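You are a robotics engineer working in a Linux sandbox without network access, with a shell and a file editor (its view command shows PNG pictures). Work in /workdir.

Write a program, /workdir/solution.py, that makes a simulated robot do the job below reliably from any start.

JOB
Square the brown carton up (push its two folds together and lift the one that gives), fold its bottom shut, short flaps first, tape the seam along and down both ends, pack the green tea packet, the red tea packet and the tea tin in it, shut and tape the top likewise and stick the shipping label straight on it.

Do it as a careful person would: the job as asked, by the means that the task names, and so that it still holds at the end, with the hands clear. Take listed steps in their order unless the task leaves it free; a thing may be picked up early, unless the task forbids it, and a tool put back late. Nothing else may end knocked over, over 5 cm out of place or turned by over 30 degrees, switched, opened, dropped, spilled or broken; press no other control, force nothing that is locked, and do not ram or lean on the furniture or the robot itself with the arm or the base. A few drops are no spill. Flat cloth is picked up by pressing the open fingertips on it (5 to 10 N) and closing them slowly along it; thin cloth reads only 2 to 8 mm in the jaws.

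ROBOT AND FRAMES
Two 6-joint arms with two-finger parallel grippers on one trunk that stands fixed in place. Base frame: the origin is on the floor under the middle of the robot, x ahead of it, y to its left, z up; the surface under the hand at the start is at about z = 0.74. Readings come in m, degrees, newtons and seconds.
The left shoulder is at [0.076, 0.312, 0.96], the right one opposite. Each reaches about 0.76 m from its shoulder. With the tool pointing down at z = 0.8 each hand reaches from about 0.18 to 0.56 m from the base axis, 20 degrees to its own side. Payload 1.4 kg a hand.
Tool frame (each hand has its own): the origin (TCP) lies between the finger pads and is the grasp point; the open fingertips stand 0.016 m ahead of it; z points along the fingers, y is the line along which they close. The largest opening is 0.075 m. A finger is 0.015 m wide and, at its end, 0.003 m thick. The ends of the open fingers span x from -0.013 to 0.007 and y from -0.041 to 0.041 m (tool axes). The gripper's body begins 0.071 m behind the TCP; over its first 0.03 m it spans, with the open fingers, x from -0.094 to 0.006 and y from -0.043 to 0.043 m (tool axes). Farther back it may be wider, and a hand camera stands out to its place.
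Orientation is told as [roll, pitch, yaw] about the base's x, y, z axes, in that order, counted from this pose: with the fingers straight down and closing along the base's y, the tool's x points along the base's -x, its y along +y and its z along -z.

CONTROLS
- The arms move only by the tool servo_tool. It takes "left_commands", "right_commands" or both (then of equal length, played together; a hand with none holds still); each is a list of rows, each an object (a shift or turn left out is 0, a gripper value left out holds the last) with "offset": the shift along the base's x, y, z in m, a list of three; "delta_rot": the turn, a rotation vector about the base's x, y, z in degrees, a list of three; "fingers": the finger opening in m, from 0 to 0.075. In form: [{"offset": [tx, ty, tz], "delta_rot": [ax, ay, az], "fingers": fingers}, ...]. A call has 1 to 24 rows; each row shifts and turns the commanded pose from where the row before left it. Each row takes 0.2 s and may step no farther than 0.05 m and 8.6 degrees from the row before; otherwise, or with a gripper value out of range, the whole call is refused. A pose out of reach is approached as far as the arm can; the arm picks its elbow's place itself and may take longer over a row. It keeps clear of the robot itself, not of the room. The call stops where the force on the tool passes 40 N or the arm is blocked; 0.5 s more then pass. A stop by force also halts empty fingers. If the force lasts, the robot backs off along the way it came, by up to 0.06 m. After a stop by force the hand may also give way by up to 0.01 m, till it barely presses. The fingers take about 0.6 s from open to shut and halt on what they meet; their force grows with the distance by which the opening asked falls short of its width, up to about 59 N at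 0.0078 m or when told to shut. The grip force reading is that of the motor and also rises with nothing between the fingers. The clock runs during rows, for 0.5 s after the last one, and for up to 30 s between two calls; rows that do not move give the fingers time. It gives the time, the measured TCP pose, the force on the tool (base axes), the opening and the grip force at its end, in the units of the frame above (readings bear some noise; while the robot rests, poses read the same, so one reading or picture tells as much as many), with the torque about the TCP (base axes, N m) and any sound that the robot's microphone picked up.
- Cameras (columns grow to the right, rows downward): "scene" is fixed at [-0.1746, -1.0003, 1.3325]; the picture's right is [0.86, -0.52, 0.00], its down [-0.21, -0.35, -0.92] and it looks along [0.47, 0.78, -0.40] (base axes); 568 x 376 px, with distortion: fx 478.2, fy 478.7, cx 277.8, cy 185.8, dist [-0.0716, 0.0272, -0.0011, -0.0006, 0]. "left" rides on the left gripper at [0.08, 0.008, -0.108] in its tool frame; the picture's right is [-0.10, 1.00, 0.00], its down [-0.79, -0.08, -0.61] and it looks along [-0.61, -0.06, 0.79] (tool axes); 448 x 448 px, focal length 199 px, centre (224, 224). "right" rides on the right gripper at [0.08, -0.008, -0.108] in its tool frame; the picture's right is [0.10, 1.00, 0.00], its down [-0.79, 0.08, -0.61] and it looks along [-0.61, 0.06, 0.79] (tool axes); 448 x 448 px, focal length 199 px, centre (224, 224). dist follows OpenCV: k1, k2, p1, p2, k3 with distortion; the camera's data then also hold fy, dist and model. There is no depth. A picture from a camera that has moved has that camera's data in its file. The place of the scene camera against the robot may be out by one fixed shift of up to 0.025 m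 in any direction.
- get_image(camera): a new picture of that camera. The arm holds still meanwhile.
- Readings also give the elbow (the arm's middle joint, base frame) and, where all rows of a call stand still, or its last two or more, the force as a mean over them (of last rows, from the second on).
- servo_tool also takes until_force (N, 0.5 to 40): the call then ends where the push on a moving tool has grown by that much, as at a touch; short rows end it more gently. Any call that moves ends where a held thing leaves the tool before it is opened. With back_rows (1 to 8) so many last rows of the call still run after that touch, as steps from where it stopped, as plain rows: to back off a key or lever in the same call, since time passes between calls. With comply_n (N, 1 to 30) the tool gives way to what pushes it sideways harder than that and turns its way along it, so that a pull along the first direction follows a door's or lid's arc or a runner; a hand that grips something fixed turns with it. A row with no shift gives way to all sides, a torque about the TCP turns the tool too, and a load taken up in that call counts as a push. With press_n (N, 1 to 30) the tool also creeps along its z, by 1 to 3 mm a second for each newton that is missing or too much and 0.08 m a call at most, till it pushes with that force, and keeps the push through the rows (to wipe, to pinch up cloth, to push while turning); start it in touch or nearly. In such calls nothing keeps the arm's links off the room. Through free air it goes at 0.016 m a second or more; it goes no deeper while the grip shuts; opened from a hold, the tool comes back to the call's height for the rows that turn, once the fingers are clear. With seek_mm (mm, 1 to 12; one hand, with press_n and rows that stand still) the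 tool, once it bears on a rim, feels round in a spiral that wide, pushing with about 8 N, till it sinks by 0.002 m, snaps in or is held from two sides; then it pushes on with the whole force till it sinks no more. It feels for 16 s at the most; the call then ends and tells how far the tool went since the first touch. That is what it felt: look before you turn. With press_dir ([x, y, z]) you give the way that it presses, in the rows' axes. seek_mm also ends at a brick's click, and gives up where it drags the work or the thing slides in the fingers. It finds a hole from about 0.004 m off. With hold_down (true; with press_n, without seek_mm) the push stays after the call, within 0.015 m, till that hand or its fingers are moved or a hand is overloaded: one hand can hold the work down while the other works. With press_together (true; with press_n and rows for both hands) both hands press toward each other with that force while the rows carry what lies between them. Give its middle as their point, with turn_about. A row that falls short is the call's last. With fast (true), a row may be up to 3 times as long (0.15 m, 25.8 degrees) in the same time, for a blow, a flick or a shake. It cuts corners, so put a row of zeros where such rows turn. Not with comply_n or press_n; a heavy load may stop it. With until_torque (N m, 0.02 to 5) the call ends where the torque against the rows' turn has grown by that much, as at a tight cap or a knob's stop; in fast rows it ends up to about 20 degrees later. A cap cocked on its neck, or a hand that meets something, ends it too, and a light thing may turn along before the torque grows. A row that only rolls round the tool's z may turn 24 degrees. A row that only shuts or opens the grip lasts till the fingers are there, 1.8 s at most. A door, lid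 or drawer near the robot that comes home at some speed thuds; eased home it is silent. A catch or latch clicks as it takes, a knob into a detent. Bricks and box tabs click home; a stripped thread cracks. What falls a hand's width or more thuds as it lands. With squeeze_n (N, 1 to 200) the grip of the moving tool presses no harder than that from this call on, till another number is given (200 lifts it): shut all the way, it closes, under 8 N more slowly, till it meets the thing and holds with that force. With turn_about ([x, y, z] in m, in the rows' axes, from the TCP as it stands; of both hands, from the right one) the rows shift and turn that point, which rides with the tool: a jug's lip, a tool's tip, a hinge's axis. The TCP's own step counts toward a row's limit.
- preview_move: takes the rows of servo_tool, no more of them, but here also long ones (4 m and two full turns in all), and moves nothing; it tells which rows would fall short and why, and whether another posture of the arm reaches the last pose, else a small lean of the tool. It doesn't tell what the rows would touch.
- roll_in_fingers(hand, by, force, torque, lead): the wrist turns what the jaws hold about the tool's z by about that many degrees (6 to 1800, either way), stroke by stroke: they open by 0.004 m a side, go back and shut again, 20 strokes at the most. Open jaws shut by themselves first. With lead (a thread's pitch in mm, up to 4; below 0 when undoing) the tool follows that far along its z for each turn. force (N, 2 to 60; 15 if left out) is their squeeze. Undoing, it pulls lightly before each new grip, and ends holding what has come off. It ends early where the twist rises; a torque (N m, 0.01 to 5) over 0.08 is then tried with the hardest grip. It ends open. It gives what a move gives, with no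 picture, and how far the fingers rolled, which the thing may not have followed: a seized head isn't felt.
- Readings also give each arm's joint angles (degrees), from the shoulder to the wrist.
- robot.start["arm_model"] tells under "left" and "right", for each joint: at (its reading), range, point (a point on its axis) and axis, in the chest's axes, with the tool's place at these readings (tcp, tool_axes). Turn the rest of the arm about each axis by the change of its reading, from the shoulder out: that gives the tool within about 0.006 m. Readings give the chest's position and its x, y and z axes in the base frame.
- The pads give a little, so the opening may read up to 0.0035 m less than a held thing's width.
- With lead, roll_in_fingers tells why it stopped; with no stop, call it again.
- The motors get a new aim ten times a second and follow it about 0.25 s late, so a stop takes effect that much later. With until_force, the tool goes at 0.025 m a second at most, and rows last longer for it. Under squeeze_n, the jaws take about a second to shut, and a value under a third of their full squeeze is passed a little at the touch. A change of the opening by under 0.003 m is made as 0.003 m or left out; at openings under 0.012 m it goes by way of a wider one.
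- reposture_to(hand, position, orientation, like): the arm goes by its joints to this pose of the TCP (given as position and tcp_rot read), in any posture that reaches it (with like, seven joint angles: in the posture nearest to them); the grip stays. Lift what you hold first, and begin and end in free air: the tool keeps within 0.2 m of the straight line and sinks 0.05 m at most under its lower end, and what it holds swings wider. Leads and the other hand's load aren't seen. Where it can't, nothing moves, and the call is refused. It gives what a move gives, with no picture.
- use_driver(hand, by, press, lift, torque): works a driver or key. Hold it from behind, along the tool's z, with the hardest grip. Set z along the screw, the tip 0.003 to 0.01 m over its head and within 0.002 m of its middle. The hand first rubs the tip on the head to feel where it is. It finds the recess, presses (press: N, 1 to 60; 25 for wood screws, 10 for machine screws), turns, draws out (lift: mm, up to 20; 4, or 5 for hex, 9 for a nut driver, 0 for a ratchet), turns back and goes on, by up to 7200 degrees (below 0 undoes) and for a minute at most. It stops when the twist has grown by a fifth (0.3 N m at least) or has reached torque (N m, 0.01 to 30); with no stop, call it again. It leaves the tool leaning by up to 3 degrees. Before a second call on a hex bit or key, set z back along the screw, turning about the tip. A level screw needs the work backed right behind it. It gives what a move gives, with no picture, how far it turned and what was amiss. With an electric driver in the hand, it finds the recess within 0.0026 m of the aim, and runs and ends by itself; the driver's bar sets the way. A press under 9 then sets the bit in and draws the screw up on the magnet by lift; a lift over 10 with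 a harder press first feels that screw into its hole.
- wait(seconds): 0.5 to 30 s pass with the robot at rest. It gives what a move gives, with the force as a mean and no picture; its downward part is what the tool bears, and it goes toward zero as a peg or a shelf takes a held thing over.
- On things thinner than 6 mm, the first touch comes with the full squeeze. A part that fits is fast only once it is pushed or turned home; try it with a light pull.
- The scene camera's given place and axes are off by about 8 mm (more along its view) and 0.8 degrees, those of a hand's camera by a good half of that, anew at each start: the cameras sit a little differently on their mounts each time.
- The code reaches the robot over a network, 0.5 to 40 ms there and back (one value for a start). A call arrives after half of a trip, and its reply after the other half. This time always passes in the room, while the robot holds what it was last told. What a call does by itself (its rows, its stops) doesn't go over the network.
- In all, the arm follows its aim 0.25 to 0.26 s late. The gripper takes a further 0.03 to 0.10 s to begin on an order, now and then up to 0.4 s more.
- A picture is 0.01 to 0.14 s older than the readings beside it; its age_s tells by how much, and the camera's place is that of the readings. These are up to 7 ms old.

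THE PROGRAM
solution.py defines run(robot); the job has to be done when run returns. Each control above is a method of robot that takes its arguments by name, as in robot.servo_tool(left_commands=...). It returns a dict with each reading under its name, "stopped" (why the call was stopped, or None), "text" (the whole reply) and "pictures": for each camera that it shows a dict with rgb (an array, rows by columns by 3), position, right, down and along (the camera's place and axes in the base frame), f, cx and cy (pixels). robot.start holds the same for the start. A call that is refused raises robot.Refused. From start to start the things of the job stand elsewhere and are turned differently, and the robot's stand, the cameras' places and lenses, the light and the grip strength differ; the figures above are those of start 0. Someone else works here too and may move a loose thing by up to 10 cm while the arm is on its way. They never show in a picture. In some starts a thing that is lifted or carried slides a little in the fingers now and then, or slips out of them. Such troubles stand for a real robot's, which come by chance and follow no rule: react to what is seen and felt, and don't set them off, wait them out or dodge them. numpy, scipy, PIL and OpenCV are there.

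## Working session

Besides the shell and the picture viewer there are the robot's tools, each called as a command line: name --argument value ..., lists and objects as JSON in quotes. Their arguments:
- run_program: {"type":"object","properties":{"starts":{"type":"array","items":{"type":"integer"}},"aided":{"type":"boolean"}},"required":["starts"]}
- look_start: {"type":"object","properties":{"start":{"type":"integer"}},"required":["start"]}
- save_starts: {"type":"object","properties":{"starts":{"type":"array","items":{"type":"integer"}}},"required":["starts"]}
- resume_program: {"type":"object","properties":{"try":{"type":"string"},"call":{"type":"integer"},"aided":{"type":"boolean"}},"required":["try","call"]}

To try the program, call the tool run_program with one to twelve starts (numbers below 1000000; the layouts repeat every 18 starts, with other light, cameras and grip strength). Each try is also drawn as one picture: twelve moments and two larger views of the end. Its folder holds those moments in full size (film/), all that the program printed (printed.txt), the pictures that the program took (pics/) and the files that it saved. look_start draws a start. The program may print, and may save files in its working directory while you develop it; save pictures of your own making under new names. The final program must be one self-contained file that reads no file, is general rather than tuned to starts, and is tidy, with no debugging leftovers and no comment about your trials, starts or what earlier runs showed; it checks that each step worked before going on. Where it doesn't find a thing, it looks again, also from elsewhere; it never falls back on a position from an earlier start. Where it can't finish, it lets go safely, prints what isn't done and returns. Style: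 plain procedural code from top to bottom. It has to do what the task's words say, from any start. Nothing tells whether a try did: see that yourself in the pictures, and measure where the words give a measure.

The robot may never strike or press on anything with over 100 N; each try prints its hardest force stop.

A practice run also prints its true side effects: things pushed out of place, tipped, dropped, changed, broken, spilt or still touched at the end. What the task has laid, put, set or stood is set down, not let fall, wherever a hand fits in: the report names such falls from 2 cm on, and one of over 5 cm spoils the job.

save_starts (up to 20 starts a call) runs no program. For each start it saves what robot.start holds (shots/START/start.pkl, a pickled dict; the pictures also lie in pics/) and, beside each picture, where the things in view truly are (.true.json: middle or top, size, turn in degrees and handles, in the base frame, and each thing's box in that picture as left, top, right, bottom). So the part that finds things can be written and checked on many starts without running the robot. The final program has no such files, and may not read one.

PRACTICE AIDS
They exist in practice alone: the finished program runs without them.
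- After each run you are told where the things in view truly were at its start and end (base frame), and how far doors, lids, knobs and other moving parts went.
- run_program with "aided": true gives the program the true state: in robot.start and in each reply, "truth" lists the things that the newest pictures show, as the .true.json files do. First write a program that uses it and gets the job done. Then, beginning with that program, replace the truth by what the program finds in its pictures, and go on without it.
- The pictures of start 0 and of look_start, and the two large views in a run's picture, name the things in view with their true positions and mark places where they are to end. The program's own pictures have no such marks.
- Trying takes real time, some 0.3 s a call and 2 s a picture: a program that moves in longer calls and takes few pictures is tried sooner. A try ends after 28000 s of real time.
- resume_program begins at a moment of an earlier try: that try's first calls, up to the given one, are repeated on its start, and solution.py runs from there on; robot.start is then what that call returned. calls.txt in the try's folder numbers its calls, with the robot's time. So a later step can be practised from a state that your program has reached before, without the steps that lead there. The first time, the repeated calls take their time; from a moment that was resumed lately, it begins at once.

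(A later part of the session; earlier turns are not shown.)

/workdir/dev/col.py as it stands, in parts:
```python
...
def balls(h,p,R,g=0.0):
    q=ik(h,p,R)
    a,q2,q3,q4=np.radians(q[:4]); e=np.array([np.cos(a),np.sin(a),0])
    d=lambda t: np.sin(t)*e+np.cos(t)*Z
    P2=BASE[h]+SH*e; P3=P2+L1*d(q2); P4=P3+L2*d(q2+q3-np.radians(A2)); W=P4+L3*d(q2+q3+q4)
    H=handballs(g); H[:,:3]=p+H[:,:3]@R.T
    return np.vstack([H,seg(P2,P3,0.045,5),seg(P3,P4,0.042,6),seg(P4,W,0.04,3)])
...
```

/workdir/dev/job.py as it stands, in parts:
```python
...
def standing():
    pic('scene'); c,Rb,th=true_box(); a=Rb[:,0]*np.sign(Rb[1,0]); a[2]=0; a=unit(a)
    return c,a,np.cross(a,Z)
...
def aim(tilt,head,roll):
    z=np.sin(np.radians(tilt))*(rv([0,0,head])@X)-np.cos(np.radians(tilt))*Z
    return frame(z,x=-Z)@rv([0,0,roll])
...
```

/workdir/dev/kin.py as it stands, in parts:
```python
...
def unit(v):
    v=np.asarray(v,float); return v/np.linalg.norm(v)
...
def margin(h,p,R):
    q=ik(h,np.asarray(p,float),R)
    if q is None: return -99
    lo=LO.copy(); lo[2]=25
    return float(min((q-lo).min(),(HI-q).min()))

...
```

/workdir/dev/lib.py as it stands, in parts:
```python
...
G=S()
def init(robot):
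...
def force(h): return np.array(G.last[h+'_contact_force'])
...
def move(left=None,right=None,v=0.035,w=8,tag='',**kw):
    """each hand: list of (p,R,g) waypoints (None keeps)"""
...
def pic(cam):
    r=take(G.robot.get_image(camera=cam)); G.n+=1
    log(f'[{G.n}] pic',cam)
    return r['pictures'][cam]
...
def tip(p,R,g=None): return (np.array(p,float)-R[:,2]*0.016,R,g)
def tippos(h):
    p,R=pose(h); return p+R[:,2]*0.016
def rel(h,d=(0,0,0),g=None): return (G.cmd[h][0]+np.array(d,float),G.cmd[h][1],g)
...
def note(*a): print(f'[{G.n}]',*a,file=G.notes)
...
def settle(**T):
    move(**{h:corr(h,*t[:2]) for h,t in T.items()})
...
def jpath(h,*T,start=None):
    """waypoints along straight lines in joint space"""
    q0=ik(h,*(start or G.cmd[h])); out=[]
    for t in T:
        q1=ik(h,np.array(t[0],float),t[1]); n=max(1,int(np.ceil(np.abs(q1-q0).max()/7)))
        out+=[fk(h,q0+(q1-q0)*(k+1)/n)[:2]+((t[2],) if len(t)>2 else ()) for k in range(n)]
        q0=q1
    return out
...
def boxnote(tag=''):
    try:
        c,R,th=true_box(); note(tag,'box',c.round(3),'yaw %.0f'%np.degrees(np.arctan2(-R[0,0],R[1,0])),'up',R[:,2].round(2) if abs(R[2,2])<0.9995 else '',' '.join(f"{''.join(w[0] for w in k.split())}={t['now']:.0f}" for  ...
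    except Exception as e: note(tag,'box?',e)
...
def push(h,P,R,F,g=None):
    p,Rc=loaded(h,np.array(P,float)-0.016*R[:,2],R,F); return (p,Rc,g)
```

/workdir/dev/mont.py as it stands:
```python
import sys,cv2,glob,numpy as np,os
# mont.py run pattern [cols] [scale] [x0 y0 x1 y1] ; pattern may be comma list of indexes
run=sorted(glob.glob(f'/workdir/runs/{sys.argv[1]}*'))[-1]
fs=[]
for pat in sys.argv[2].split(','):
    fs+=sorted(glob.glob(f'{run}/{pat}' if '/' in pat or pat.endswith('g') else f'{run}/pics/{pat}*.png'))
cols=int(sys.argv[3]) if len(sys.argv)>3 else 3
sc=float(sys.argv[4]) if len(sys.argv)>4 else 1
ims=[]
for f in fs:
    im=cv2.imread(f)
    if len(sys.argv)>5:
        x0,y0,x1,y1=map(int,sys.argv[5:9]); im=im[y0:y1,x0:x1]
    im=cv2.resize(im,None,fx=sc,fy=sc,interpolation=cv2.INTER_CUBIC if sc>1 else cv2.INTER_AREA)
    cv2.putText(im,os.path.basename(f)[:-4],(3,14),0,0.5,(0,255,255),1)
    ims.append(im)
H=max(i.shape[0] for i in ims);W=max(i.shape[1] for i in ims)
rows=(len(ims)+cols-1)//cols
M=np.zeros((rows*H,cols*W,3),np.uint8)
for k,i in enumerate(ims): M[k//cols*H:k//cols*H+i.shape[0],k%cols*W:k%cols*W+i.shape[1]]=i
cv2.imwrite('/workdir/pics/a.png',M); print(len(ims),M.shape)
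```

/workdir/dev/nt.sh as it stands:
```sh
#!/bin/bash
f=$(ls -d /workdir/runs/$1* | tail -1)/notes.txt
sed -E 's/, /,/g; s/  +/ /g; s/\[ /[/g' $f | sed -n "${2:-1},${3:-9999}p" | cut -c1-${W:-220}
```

View /workdir/pics/a.png

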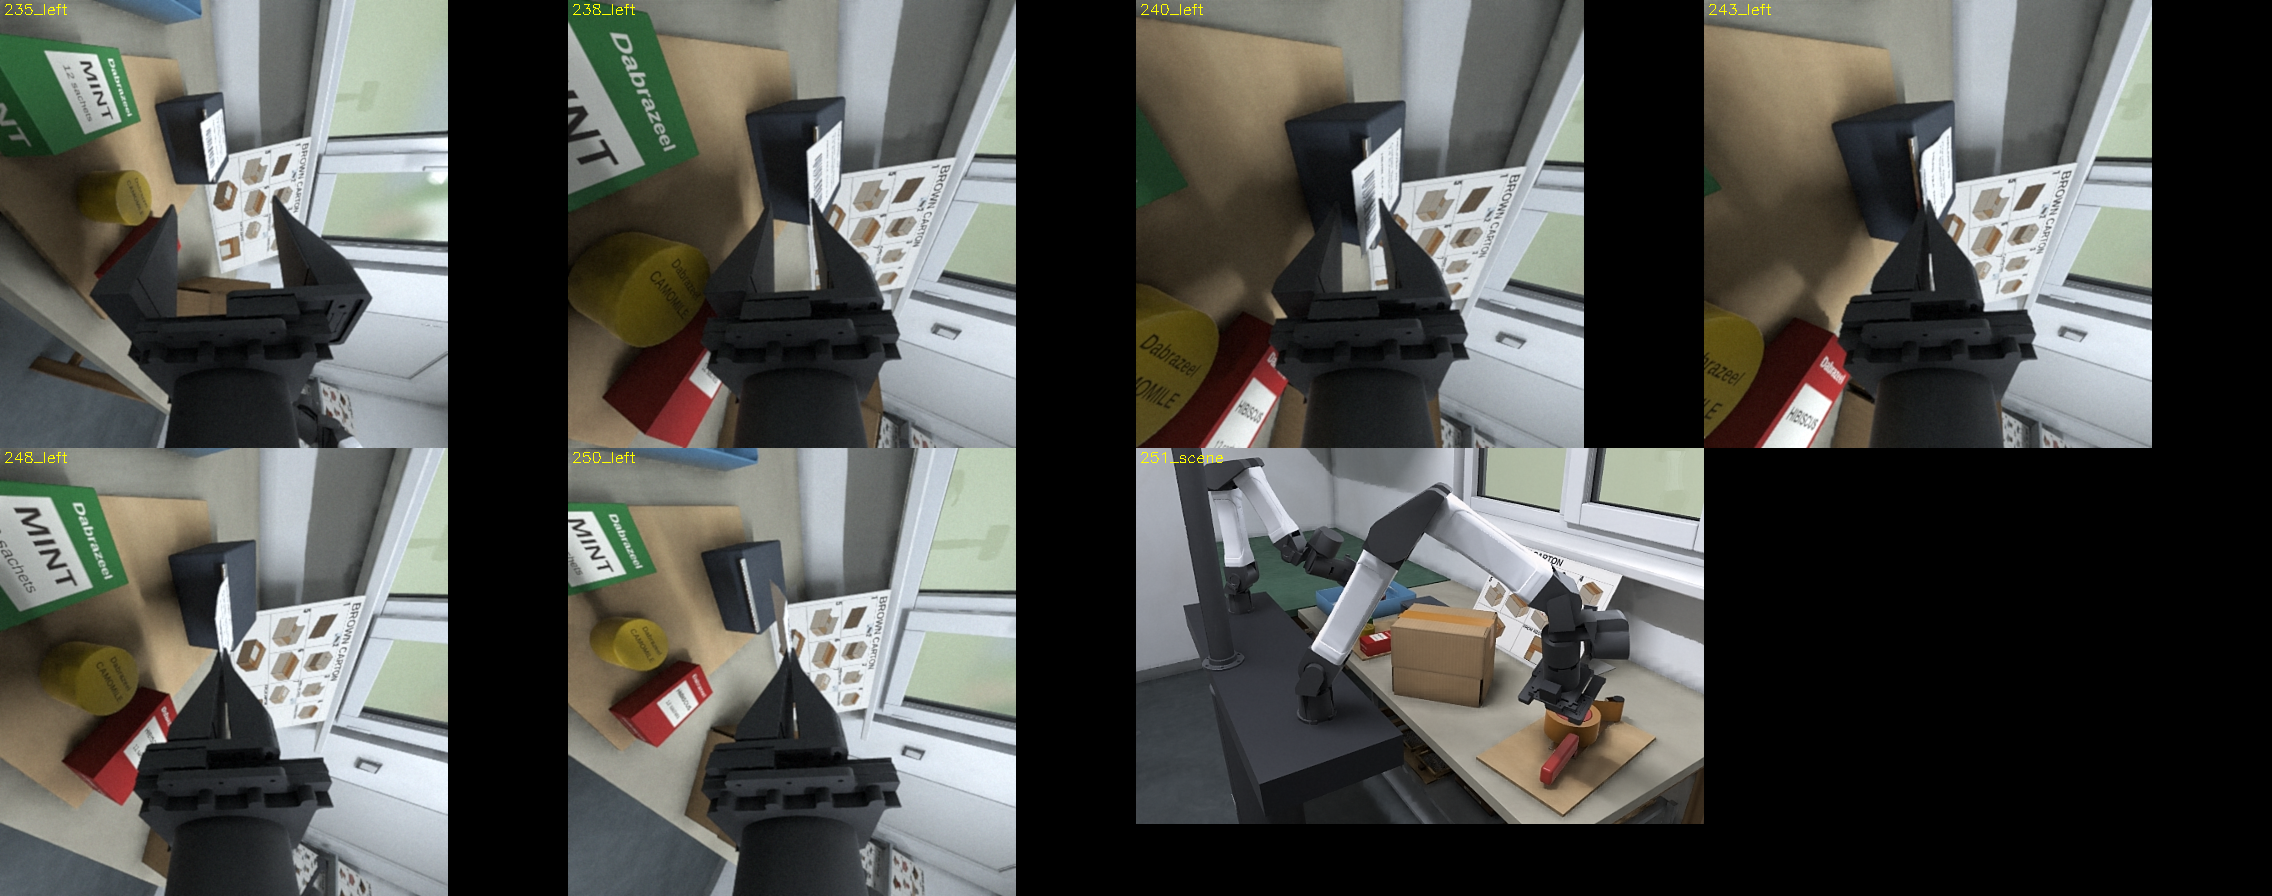

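```bash
cd /workdir; python3 - <<'E'
import cv2,numpy as np
a=cv2.imread('runs/040_start0/pics/217_left.png')[230:448,250:448]; a=cv2.resize(cv2.rotate(a,cv2.ROTATE_180),None,fx=4,fy=4,interpolation=cv2.INTER_CUBIC)
b=cv2.imread('shots/13/pics/000_scene.png')[60:330,330:568]; b=cv2.resize(b,None,fx=a.shape[0]/270,fy=a.shape[0]/270,interpolation=cv2.INTER_CUBIC)
cv2.imwrite('pics/a.png',np.hstack([a,b[:a.shape[0]]]))
E
```

```text
(no output)
```

View /workdir/pics/a.png

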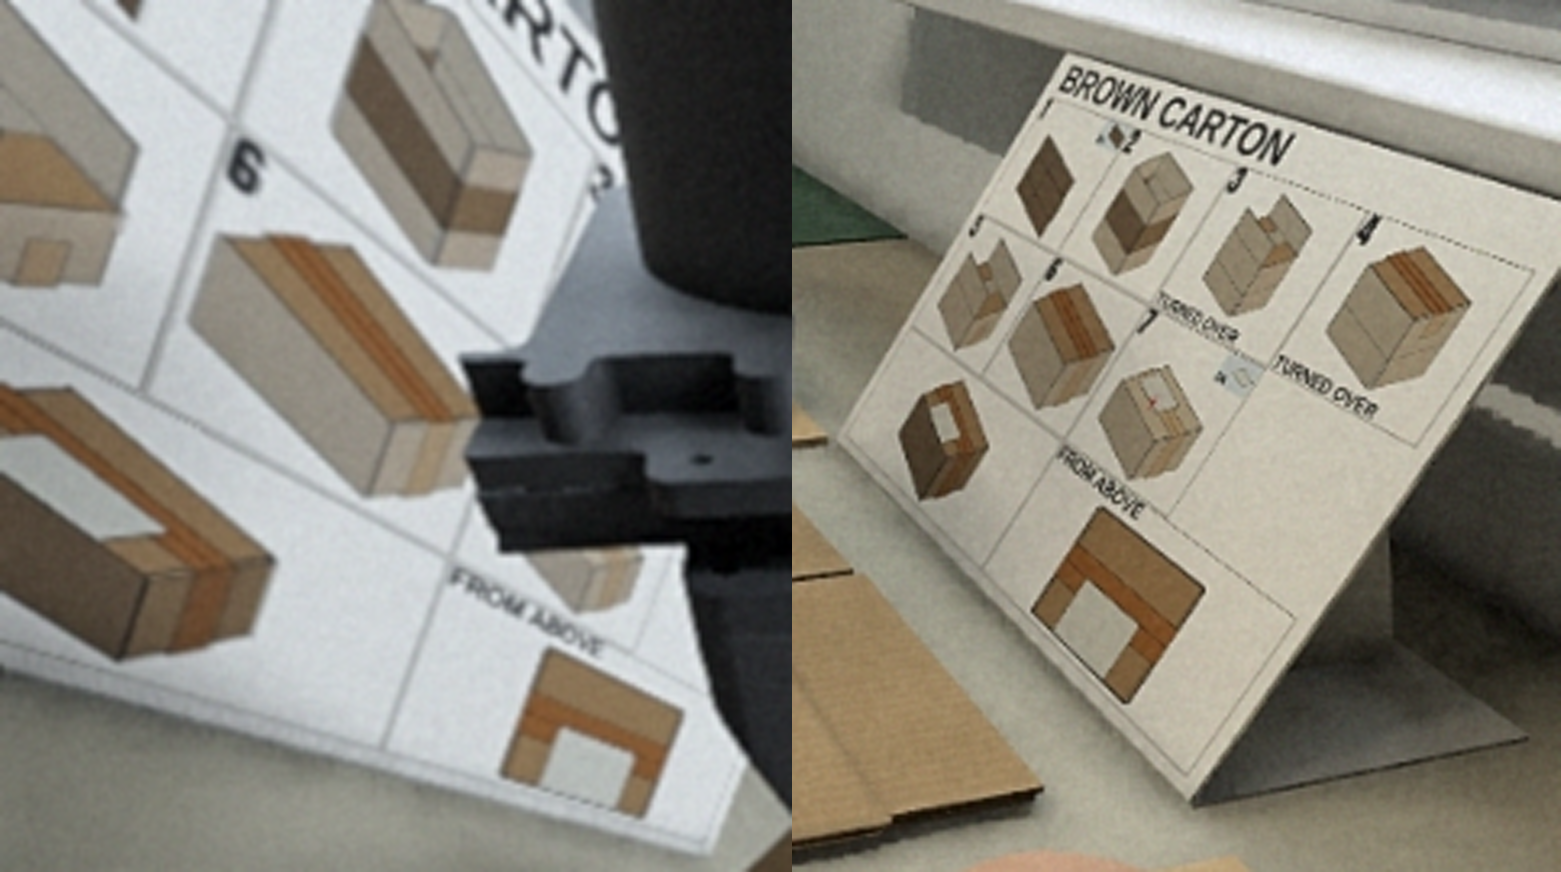

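```bash
cd /workdir; cat > solution.py <<'E'
import sys; sys.path.insert(0,'/workdir/dev')
from job import *
def run(robot):
    init(robot)
    c,a,f=standing(); psi=np.degrees(np.arctan2(a[1],a[0])); c=c+0.0535*Z
    def lab(tag):
        t=G.truth.get('shipping label',{}); d=np.array(t.get('centre',c))-c; e=tippos('left')-c
        note(tag,'tip %.3f %.3f %.3f'%(e@a,e@f,e[2]),force('left'),'label %.3f %.3f %.3f'%(d@a,d@f,d[2]),t.get('yaw'),t.get('tilt'),t.get('foot_top_z'))
    R=aim(64,psi-180,90); P=lambda s,z:c+s*a+0.034*f+z*Z
    move(left=rel('left',[0,0,0.1]))
    move(left=jpath('left',tip(P(0.025,0.11),R)),v=0.02); t=tip(P(0.025,0.085),R); move(left=t); settle(left=t); pic('left'); lab('over')
    E=G.cmd['left'][0]-t[0]
    for s,z in ((0.025,0.065),(0.028,0.05),(0.035,0.035),(0.04,0.02),(0.043,0.008)):
        move(left=tip(P(s,z)+E,R),v=0.005); lab('down')
    pic('left'); pic('scene')
    move(left=tip(P(0.043,0.014)+E,R,0.012)); move(left=(None,None,0.012)); lab('open'); pic('left')
    move(left=tip(P(0.075,0.018)+E,R),v=0.004); lab('out'); pic('left')
    move(left=tip(P(0.10,0.07)+E,R),v=0.01); lab('up'); pic('left'); pic('scene'); boxnote()
E
python3 dev/dry.py 042 208 0.427 -0.171 0.866 132 2>&1 | tail -5
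```

```text
ok 21 calls 18 s
```

resume_program --try "042_start0" --call 208 --aided true

```text
start 0: the program ran to its end; ended at 406 s after 21 calls; force stops 0; side effects: order label is still touched; picture: runs/043_start0/film.png
truly, at the start (base frame, m): brown carton middle [0.43, -0.141, 0.742], turned -91.0 degrees; tea packet middle [0.379, 0.246, 0.768], turned -91.0 degrees; brown carton inside top [0.385, -0.141, 0.818], turned -91.0 degrees; tea packet middle [0.376, 0.084, 0.768], turned -91.0 degrees; tea tin middle [0.378, 0.165, 0.768], turned -91.0 degrees; shipping label middle [0.548, 0.162, 0.823], turned -91.0 degrees; brown carton left bottom flap middle [0.345, -0.11, 0.748], turned to 0.0 degrees (shut 90.0, open 0.0); brown carton front bottom flap middle [0.341, -0.14, 0.742], turned to 0.0 degrees (shut 90.0, open 0.0); brown carton left wall middle [0.43, -0.111, 0.748], turned to 2.0 degrees (shut 90.0, open 0.0); brown carton back bottom flap middle [0.339, -0.29, 0.751], turned to 0.0 degrees (shut 90.0, open 0.0); brown carton left top flap middle [0.515, -0.112, 0.748], turned to 0.0 degrees (shut 90.0, open 0.0); brown carton back wall middle [0.427, -0.291, 0.751], turned to 178.0 degrees (shut 90.0, open 0.0); brown carton right bottom flap middle [0.342, -0.32, 0.744], turned to -0.0 degrees (shut 90.0, open 0.0); brown carton front top flap middle [0.519, -0.143, 0.742], turned to 0.0 degrees (shut 90.0, open 0.0); brown carton right wall middle [0.427, -0.321, 0.744], turned to 2.0 degrees (shut 90.0, open 0.0); brown carton back top flap middle [0.516, -0.292, 0.751], turned to 0.0 degrees (shut 90.0, open 0.0)
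truly, at the end (base frame, m): brown carton middle [0.347, -0.171, 0.866], turned -23.0 degrees; brown carton inside top [0.378, -0.1, 0.911], turned -23.0 degrees; tea packet middle [0.378, 0.083, 0.768], turned -91.0 degrees; tea tin middle [0.379, 0.164, 0.768], turned -91.0 degrees; shipping label middle [0.418, -0.078, 0.954], turned -113.0 degrees; brown carton back bottom flap middle [0.397, -0.066, 0.917], turned to 90.2 degrees (shut 90.0, open 0.0); brown carton left bottom flap middle [0.316, -0.075, 0.913], turned to 89.9 degrees (shut 90.0, open 0.0); brown carton front bottom flap middle [0.362, -0.136, 0.917], turned to 90.2 degrees (shut 90.0, open 0.0); brown carton back wall middle [0.412, -0.031, 0.866], turned to 91.6 degrees (shut 90.0, open 0.0); red tape gun middle [0.502, -0.501, 0.777], turned 21.0 degrees; parts board middle [0.501, -0.509, 0.744], turned -81.0 degrees; brown carton left wall middle [0.281, -0.058, 0.866], turned to 88.4 degrees (shut 90.0, open 0.0); brown carton right wall middle [0.478, -0.143, 0.866], turned to 88.4 degrees (shut 90.0, open 0.0); brown carton back top flap middle [0.412, -0.031, 0.778], turned to 0.6 degrees (shut 90.0, open 0.0); brown carton left top flap middle [0.281, -0.058, 0.782], turned to -0.0 degrees (shut 90.0, open 0.0); brown carton front top flap middle [0.347, -0.17, 0.778], turned to 0.6 degrees (shut 90.0, open 0.0)
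truly, parts that move: brown carton left bottom flap turns from 90 (shut) to 0 (open) degrees: 0 at the start, 0 to 90 on the way, 89.9 at the end; brown carton front bottom flap turns from 90 (shut) to 0 (open) degrees: 0 at the start, 0 to 90.3 on the way, 90.2 at the end; brown carton left wall turns from 90 (shut) to 0 (open) degrees: 2 at the start, 2 to 88.4 on the way, 88.4 at the end; brown carton back bottom flap turns from 90 (shut) to 0 (open) degrees: 0 at the start, 0 to 90.3 on the way, 90.2 at the end; brown carton left top flap turns from 90 (shut) to 0 (open) degrees: 0 at the start, 0 to 0 on the way, -0 at the end; brown carton back wall turns from 90 (shut) to 0 (open) degrees: 178 at the start, 91.6 to 178 on the way, 91.6 at the end; brown carton right bottom flap turns from 90 (shut) to 0 (open) degrees: -0 at the start, -0 to 90 on the way, 89.9 at the end; brown carton front top flap turns from 90 (shut) to 0 (open) degrees: 0 at the start, 0 to 0.6 on the way, 0.6 at the end
```

```bash
cd /workdir; dev/nt.sh 043; tail -1 runs/043*/calls.txt; python3 dev/mont.py 043 'pics/*left.png' 3 1.6 60 0 448 300
```

```text
[0] resumed (np.float64(0.000907106781186578),'/workdir/runs/042_start0/rec.jsonl')
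[6] over tip 0.025 0.034 0.087 [-0.4 1.9 0.8] label -0.003 0.038 0.052 -138.0 40 [0.937,1.007]
[7] down tip 0.022 0.032 0.070 [0.2 1.2 2. ] label -0.004 0.036 0.034 -138.0 41 [0.919,0.99]
[8] down tip 0.027 0.034 0.053 [-0.4 -0.7 1.1] label -0.004 0.037 0.026 -138.0 30 [0.919,0.973]
[9] down tip 0.034 0.032 0.038 [0.2 1. 2.6] label -0.001 0.036 0.018 -138.0 20 [0.919,0.958]
[10] down tip 0.038 0.032 0.022 [-0.3 -0.8 2.5] label 0.001 0.036 0.010 -138.0 5 [0.919,0.942]
[11] down tip 0.038 0.033 0.016 [-1.5 0.6 3.6] label 0.001 0.037 0.008 -138.0 0 [0.919,0.937]
[15] open tip 0.039 0.034 0.018 [1.3 -3.2 -2.6] label 0.004 0.038 0.006 -138.0 0 [0.919,0.933]
[17] out tip 0.073 0.031 0.017 [2.5 -3.8 -1.3] label 0.038 0.042 0.005 -131.0 0 [0.919,0.932]
[19] up tip 0.095 0.032 0.077 [3. -2.4 -0.1] label 0.074 0.050 0.034 -113.0 60 [0.919,0.99]
[21] box [0.379 -0.101 0.866] yaw 67 up bbf=90 fbf=90 lbf=90 th 88.4
229 405.7 s get_image
5 (960, 1863, 3)
```

View /workdir/pics/a.png

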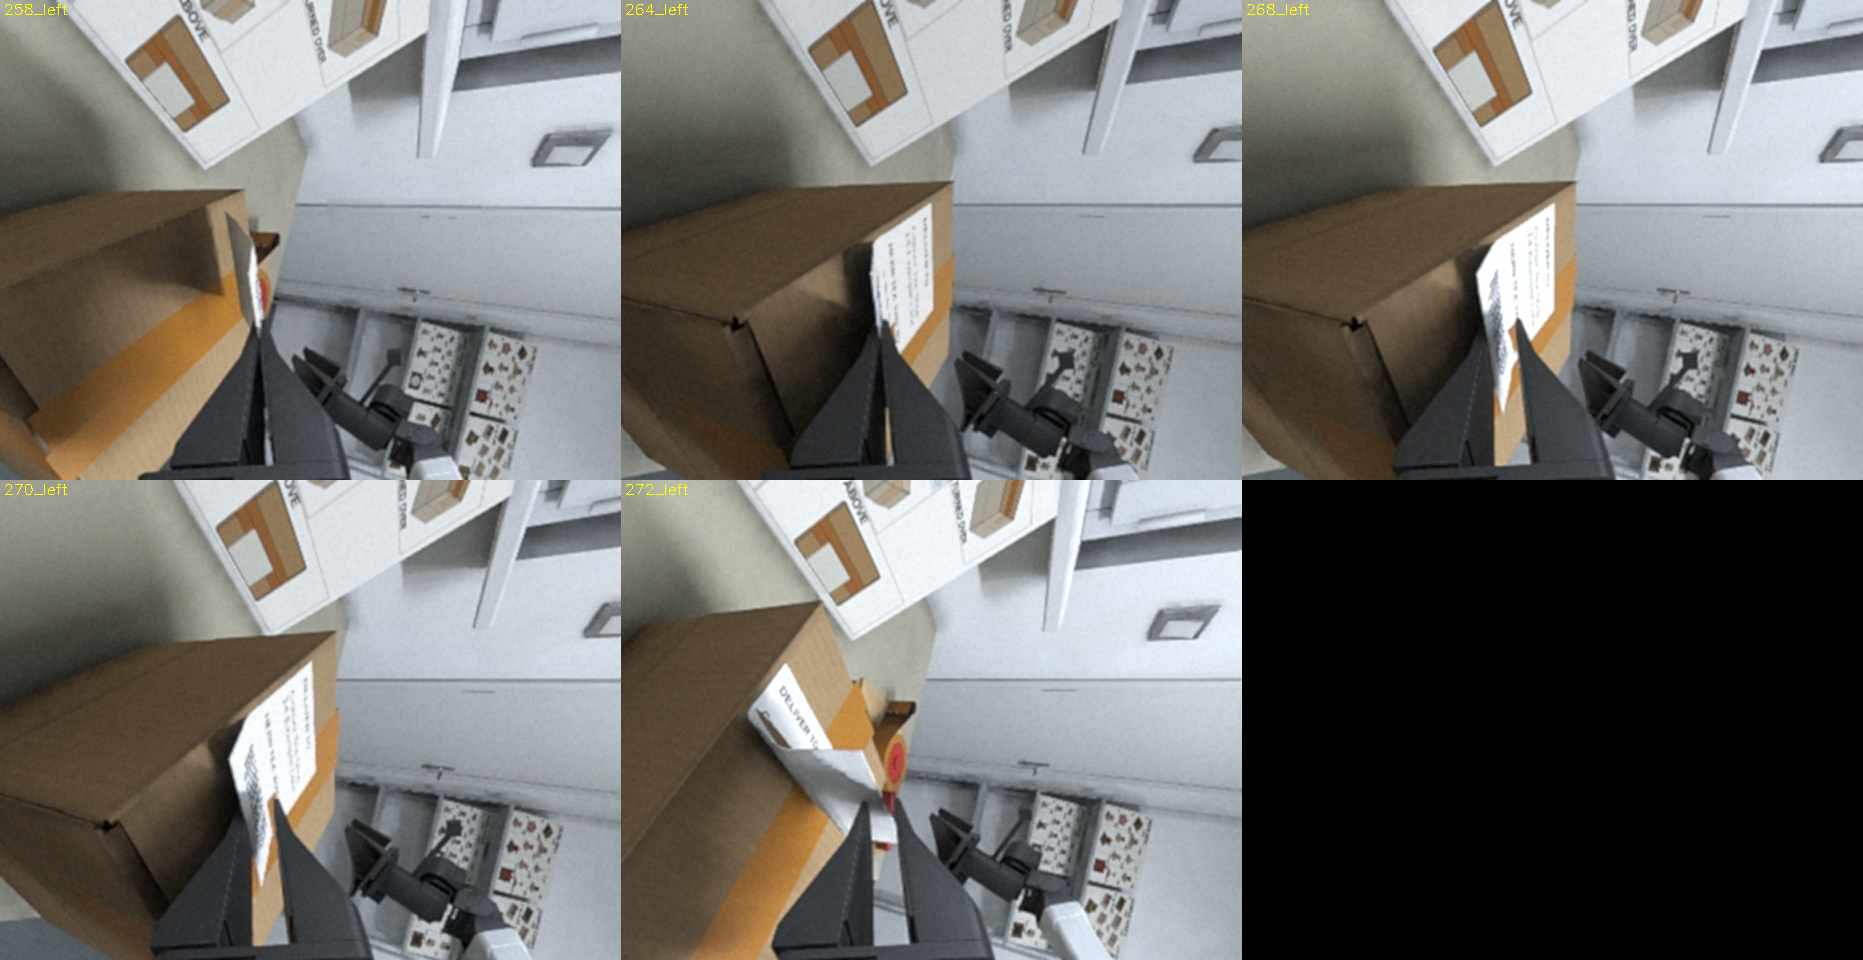

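```bash
cd /workdir; cat > solution.py <<'E'
import sys; sys.path.insert(0,'/workdir/dev')
from job import *
def run(robot):
    init(robot)
    c,a,f=standing(); psi=np.degrees(np.arctan2(a[1],a[0])); c=c+0.0535*Z
    def lab(tag):
        t=G.truth.get('shipping label',{}); d=np.array(t.get('centre',c))-c; e=tippos('left')-c; e2=tippos('right')-c
        note(tag,'tip %.3f %.3f %.3f'%(e@a,e@f,e[2]),force('left'),'r %.3f %.3f %.3f'%(e2@a,e2@f,e2[2]),force('right'),'label %.3f %.3f %.3f'%(d@a,d@f,d[2]),t.get('yaw'),t.get('tilt'),t.get('foot_top_z'))
    P=lambda s,z,y=0.036:c+s*a+y*f+z*Z
    R=aim(30,55,0)
    move(right=rel('right',[0,0,0.08],0.0))
    move(right=jpath('right',tip(P(-0.04,0.08),R))); t=tip(P(-0.025,0.025),R); move(right=t); settle(right=t); E=G.cmd['right'][0]-t[0]
    def press(s,F,y=0.036,z=0): w=push('right',P(s,z,y),R,-F*Z); return (w[0]+E,w[1])
    move(right=press(-0.025,8),v=0.006); lab('press'); pic('left')
    move(right=press(0.0,8),v=0.006); lab('press'); pic('left')
    move(left=rel('left',[0,0,0.004],0.012)); move(left=(None,None,0.012)); lab('open')
    for k in range(4): move(left=rel('left',0.012*a+0.002*Z),v=0.004); lab('out')
    pic('left')
    move(left=rel('left',0.05*a+0.06*Z),v=0.01); lab('up'); pic('left')
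    move(right=press(0.045,6),v=0.006); lab('wipe'); pic('left')
    move(right=press(0.045,0,z=0.05),v=0.01); lab('off'); pic('left'); boxnote()
E
sed -n 219,223p runs/043*/calls.txt; python3 dev/dry.py 043 221 0.427 -0.171 0.866 132 2>&1 | tail -5
```

```text
219 399.7 s servo_tool
220 399.7 s get_image
221 399.7 s get_image
222 400.9 s servo_tool
223 401.6 s servo_tool
call 2 right margin 0 [ 0.453 -0.528  0.977] [-41.9025  25.7724  80.3084  63.8411 109.6586 117.8479]
call 3 right margin 4 [ 0.476 -0.321  0.997] [-14.0011  24.0695  75.5981  63.6434 109.8903  35.8367]
ok 23 calls 29 s
```

resume_program --try "043_start0" --call 221 --aided true

```text
start 0: the program ran to its end; ended at 429 s after 23 calls; force stops 0; side effects: none; picture: runs/044_start0/film.png
truly, at the start (base frame, m): brown carton middle [0.43, -0.141, 0.742], turned -91.0 degrees; tea packet middle [0.379, 0.246, 0.768], turned -91.0 degrees; brown carton inside top [0.385, -0.141, 0.818], turned -91.0 degrees; tea packet middle [0.376, 0.084, 0.768], turned -91.0 degrees; tea tin middle [0.378, 0.165, 0.768], turned -91.0 degrees; shipping label middle [0.548, 0.162, 0.823], turned -91.0 degrees; brown carton left bottom flap middle [0.345, -0.11, 0.748], turned to 0.0 degrees (shut 90.0, open 0.0); brown carton front bottom flap middle [0.341, -0.14, 0.742], turned to 0.0 degrees (shut 90.0, open 0.0); brown carton left wall middle [0.43, -0.111, 0.748], turned to 2.0 degrees (shut 90.0, open 0.0); brown carton back bottom flap middle [0.339, -0.29, 0.751], turned to 0.0 degrees (shut 90.0, open 0.0); brown carton left top flap middle [0.515, -0.112, 0.748], turned to 0.0 degrees (shut 90.0, open 0.0); brown carton back wall middle [0.427, -0.291, 0.751], turned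 to 178.0 degrees (shut 90.0, open 0.0); brown carton right bottom flap middle [0.342, -0.32, 0.744], turned to -0.0 degrees (shut 90.0, open 0.0); brown carton front top flap middle [0.519, -0.143, 0.742], turned to 0.0 degrees (shut 90.0, open 0.0); brown carton right wall middle [0.427, -0.321, 0.744], turned to 2.0 degrees (shut 90.0, open 0.0); brown carton back top flap middle [0.516, -0.292, 0.751], turned to 0.0 degrees (shut 90.0, open 0.0)
truly, at the end (base frame, m): brown carton middle [0.345, -0.172, 0.866], turned -46.0 degrees; tea packet middle [0.38, 0.245, 0.768], turned -91.0 degrees; brown carton inside top [0.401, -0.119, 0.911], turned -46.0 degrees; tea packet middle [0.378, 0.083, 0.768], turned -91.0 degrees; tea tin middle [0.379, 0.164, 0.768], turned -91.0 degrees; shipping label middle [0.427, -0.094, 0.92], turned -136.0 degrees; brown carton back bottom flap middle [0.432, -0.096, 0.917], turned to 90.3 degrees (shut 90.0, open 0.0); brown carton front bottom flap middle [0.373, -0.146, 0.917], turned to 90.2 degrees (shut 90.0, open 0.0); brown carton right bottom flap middle [0.45, -0.17, 0.913], turned to 90.0 degrees (shut 90.0, open 0.0); brown carton left bottom flap middle [0.354, -0.072, 0.913], turned to 90.0 degrees (shut 90.0, open 0.0); brown carton back wall middle [0.459, -0.069, 0.866], turned to 91.6 degrees (shut 90.0, open 0.0); brown carton left wall middle [0.329, -0.043, 0.866], turned to 88.4 degrees (shut 90.0, open 0.0); brown carton right wall middle [0.476, -0.198, 0.866], turned to 88.4 degrees (shut 90.0, open 0.0); brown carton back top flap middle [0.459, -0.07, 0.778], turned to 1.0 degrees (shut 90.0, open 0.0); brown carton right top flap middle [0.476, -0.198, 0.782], turned to 0.0 degrees (shut 90.0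, open 0.0); brown carton left top flap middle [0.329, -0.043, 0.782], turned to -0.0 degrees (shut 90.0, open 0.0)
truly, parts that move: brown carton left bottom flap turns from 90 (shut) to 0 (open) degrees: 0 at the start, 0 to 90 on the way, 90 at the end; brown carton front bottom flap turns from 90 (shut) to 0 (open) degrees: 0 at the start, 0 to 90.3 on the way, 90.2 at the end; brown carton left wall turns from 90 (shut) to 0 (open) degrees: 2 at the start, 2 to 88.4 on the way, 88.4 at the end; brown carton back bottom flap turns from 90 (shut) to 0 (open) degrees: 0 at the start, 0 to 90.3 on the way, 90.3 at the end; brown carton left top flap turns from 90 (shut) to 0 (open) degrees: 0 at the start, 0 to 0 on the way, -0 at the end; brown carton back wall turns from 90 (shut) to 0 (open) degrees: 178 at the start, 91.6 to 178 on the way, 91.6 at the end; brown carton right bottom flap turns from 90 (shut) to 0 (open) degrees: -0 at the start, -0 to 90 on the way, 90 at the end; brown carton front top flap turns from 90 (shut) to 0 (open) degrees: 0 at the start, -1.2 to 0.6 on the way, -1.2 at the end
```

```bash
cd /workdir; dev/nt.sh 044; tail -1 runs/044*/calls.txt; python3 dev/mont.py 044 'pics/*left.png' 3 1.5 60 0 448 300
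```

```text
[0] resumed (np.float64(9.999999999998899e-05),'/workdir/runs/043_start0/rec.jsonl')
[7] press tip 0.038 0.033 0.015 [2.4 -0.4 0.5] r -0.023 0.033 0.001 [0.7 -0.7 14.5] label 0.001 0.037 0.006 -138.0 0 [0.919,0.936]
[9] press tip 0.038 0.033 0.016 [-1.1 3.4 2.4] r -0.019 0.036 0.002 [2.1 -6.3 14.4] label 0.000 0.038 0.006 -138.0 0 [0.919,0.936]
[12] open tip 0.038 0.033 0.016 [0.5 -1.1 -1.7] r -0.019 0.037 0.002 [1.6 -4.5 11.9] label 0.003 0.040 0.003 -138.0 0 [0.919,0.93]
[13] out tip 0.051 0.032 0.017 [2.2 -3.8 -2.1] r -0.019 0.037 0.002 [1.1 -4.9 10.7] label 0.003 0.040 0.001 -138.0 0 [0.919,0.925]
[14] out tip 0.064 0.032 0.015 [2.7 -3.1 -2.1] r -0.019 0.038 0.002 [0.8 -4.2 10.8] label 0.003 0.040 -0.001 -138.0 0 [0.919,0.921]
[15] out tip 0.076 0.032 0.017 [2.6 -3.3 -1.1] r -0.019 0.038 0.002 [2. -3.9 11.4] label 0.003 0.040 -0.001 -138.0 0 [0.919,0.921]
[16] out tip 0.088 0.030 0.019 [2.5 -4.1 -1.1] r -0.019 0.038 0.002 [1.8 -4.1 11.6] label 0.003 0.040 -0.001 -138.0 0 [0.919,0.921]
[18] up tip 0.135 0.030 0.086 [2.6 -2. 0.7] r -0.019 0.038 0.002 [1.7 -3.7 11.2] label 0.003 0.040 -0.001 -138.0 0 [0.919,0.921]
[20] wipe tip 0.136 0.030 0.084 [1.4 -2.3 0.5] r 0.032 0.045 0.004 [5. -1.7 8.4] label 0.055 0.048 -0.001 -136.0 0 [0.919,0.921]
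[22] off tip 0.136 0.030 0.084 [2.3 -2.1 0.3] r 0.040 0.042 0.049 [-0.2 0. -1.7] label 0.055 0.045 -0.001 -136.0 0 [0.919,0.921]
[23] box [0.402 -0.121 0.866] yaw 44 up bbf=90 btf=1 fbf=90 lbf=90 rbf=90 th 88.4
244 429.0 s get_image
6 (900, 1746, 3)
```

View /workdir/pics/a.png

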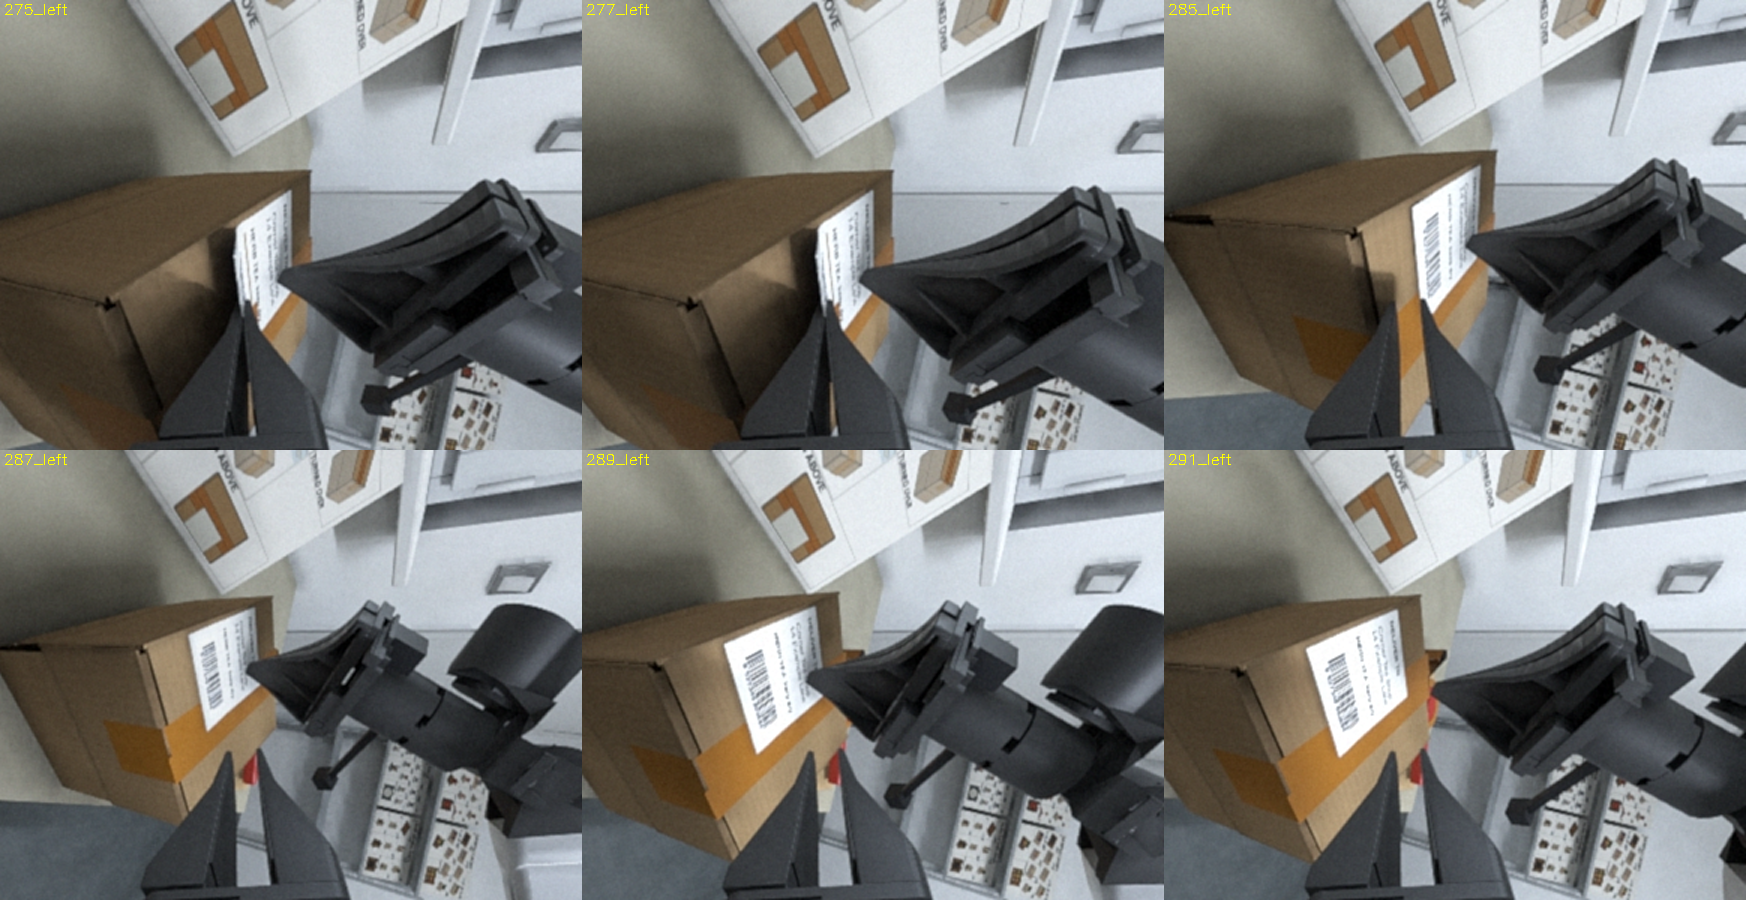

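```bash
cd /workdir; cat > solution.py <<'E'
import sys; sys.path.insert(0,'/workdir/dev')
from job import *
from col import balls
PARK=dict(left=(np.array([0.25,0.45,1.05]),aim(30,30,0),0.075),right=(np.array([0.22,-0.52,1.05]),aim(30,-50,0),0.075))
def poses(h,n,rng):
    out=[]
    while len(out)<n:
        T=np.array([0.47,-0.22 if h=='right' else rng.uniform(-0.2,0.0),0.76])+rng.uniform(-0.04,0.04,3)
        R=aim(rng.uniform(0,55),rng.uniform(-70,70) if h=='right' else rng.uniform(-100,0),rng.uniform(-100,100))
        d=R@unit([-0.2,0,1]); p=T-d*rng.uniform(0.3,0.45)-R@[0.08,0,-0.108]
        if margin(h,p,R)<8: continue
        B=balls(h,p,R,0.075)[:23]
        if (B[:,2]-B[:,3]).min()<0.9 or (B[:,0]+B[:,3]).max()>0.56 or B[:,0].min()<0.17: continue
        out.append((p,R))
    return out
def run(robot):
    init(robot); rng=np.random.default_rng(1); D=[]
    for h,o in (('right','left'),('left','right')):
        move(**{o:jpath(o,PARK[o])})
        for k,t in enumerate(poses(h,14,rng)):
            move(**{h:jpath(h,t)},v=0.045)
            if k%3==0: move(**{h:(None,None,0.0 if k%2 else 0.075)})
            P=pic(h); D.append(dict(h=h,pic=P,cmd=G.cmd[h],last={k:v for k,v in G.last.items() if k!='pictures'}))
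    move(left=jpath('left',PARK['left']))
    P=pic('scene'); D.append(dict(h='scene',pic=P,last={k:v for k,v in G.last.items() if k!='pictures'}))
    pickle.dump(D,open('cal.pkl','wb'))
E
python3 dev/dry.py 043 221 0.427 -0.171 0.866 132 2>&1 | tail -5
```

```text
call 3 right margin 4 [ 0.398 -0.18   0.981] [22.313  20.3381 79.5221 73.3831 74.5272 38.9715]
ok 74 calls 101 s
```

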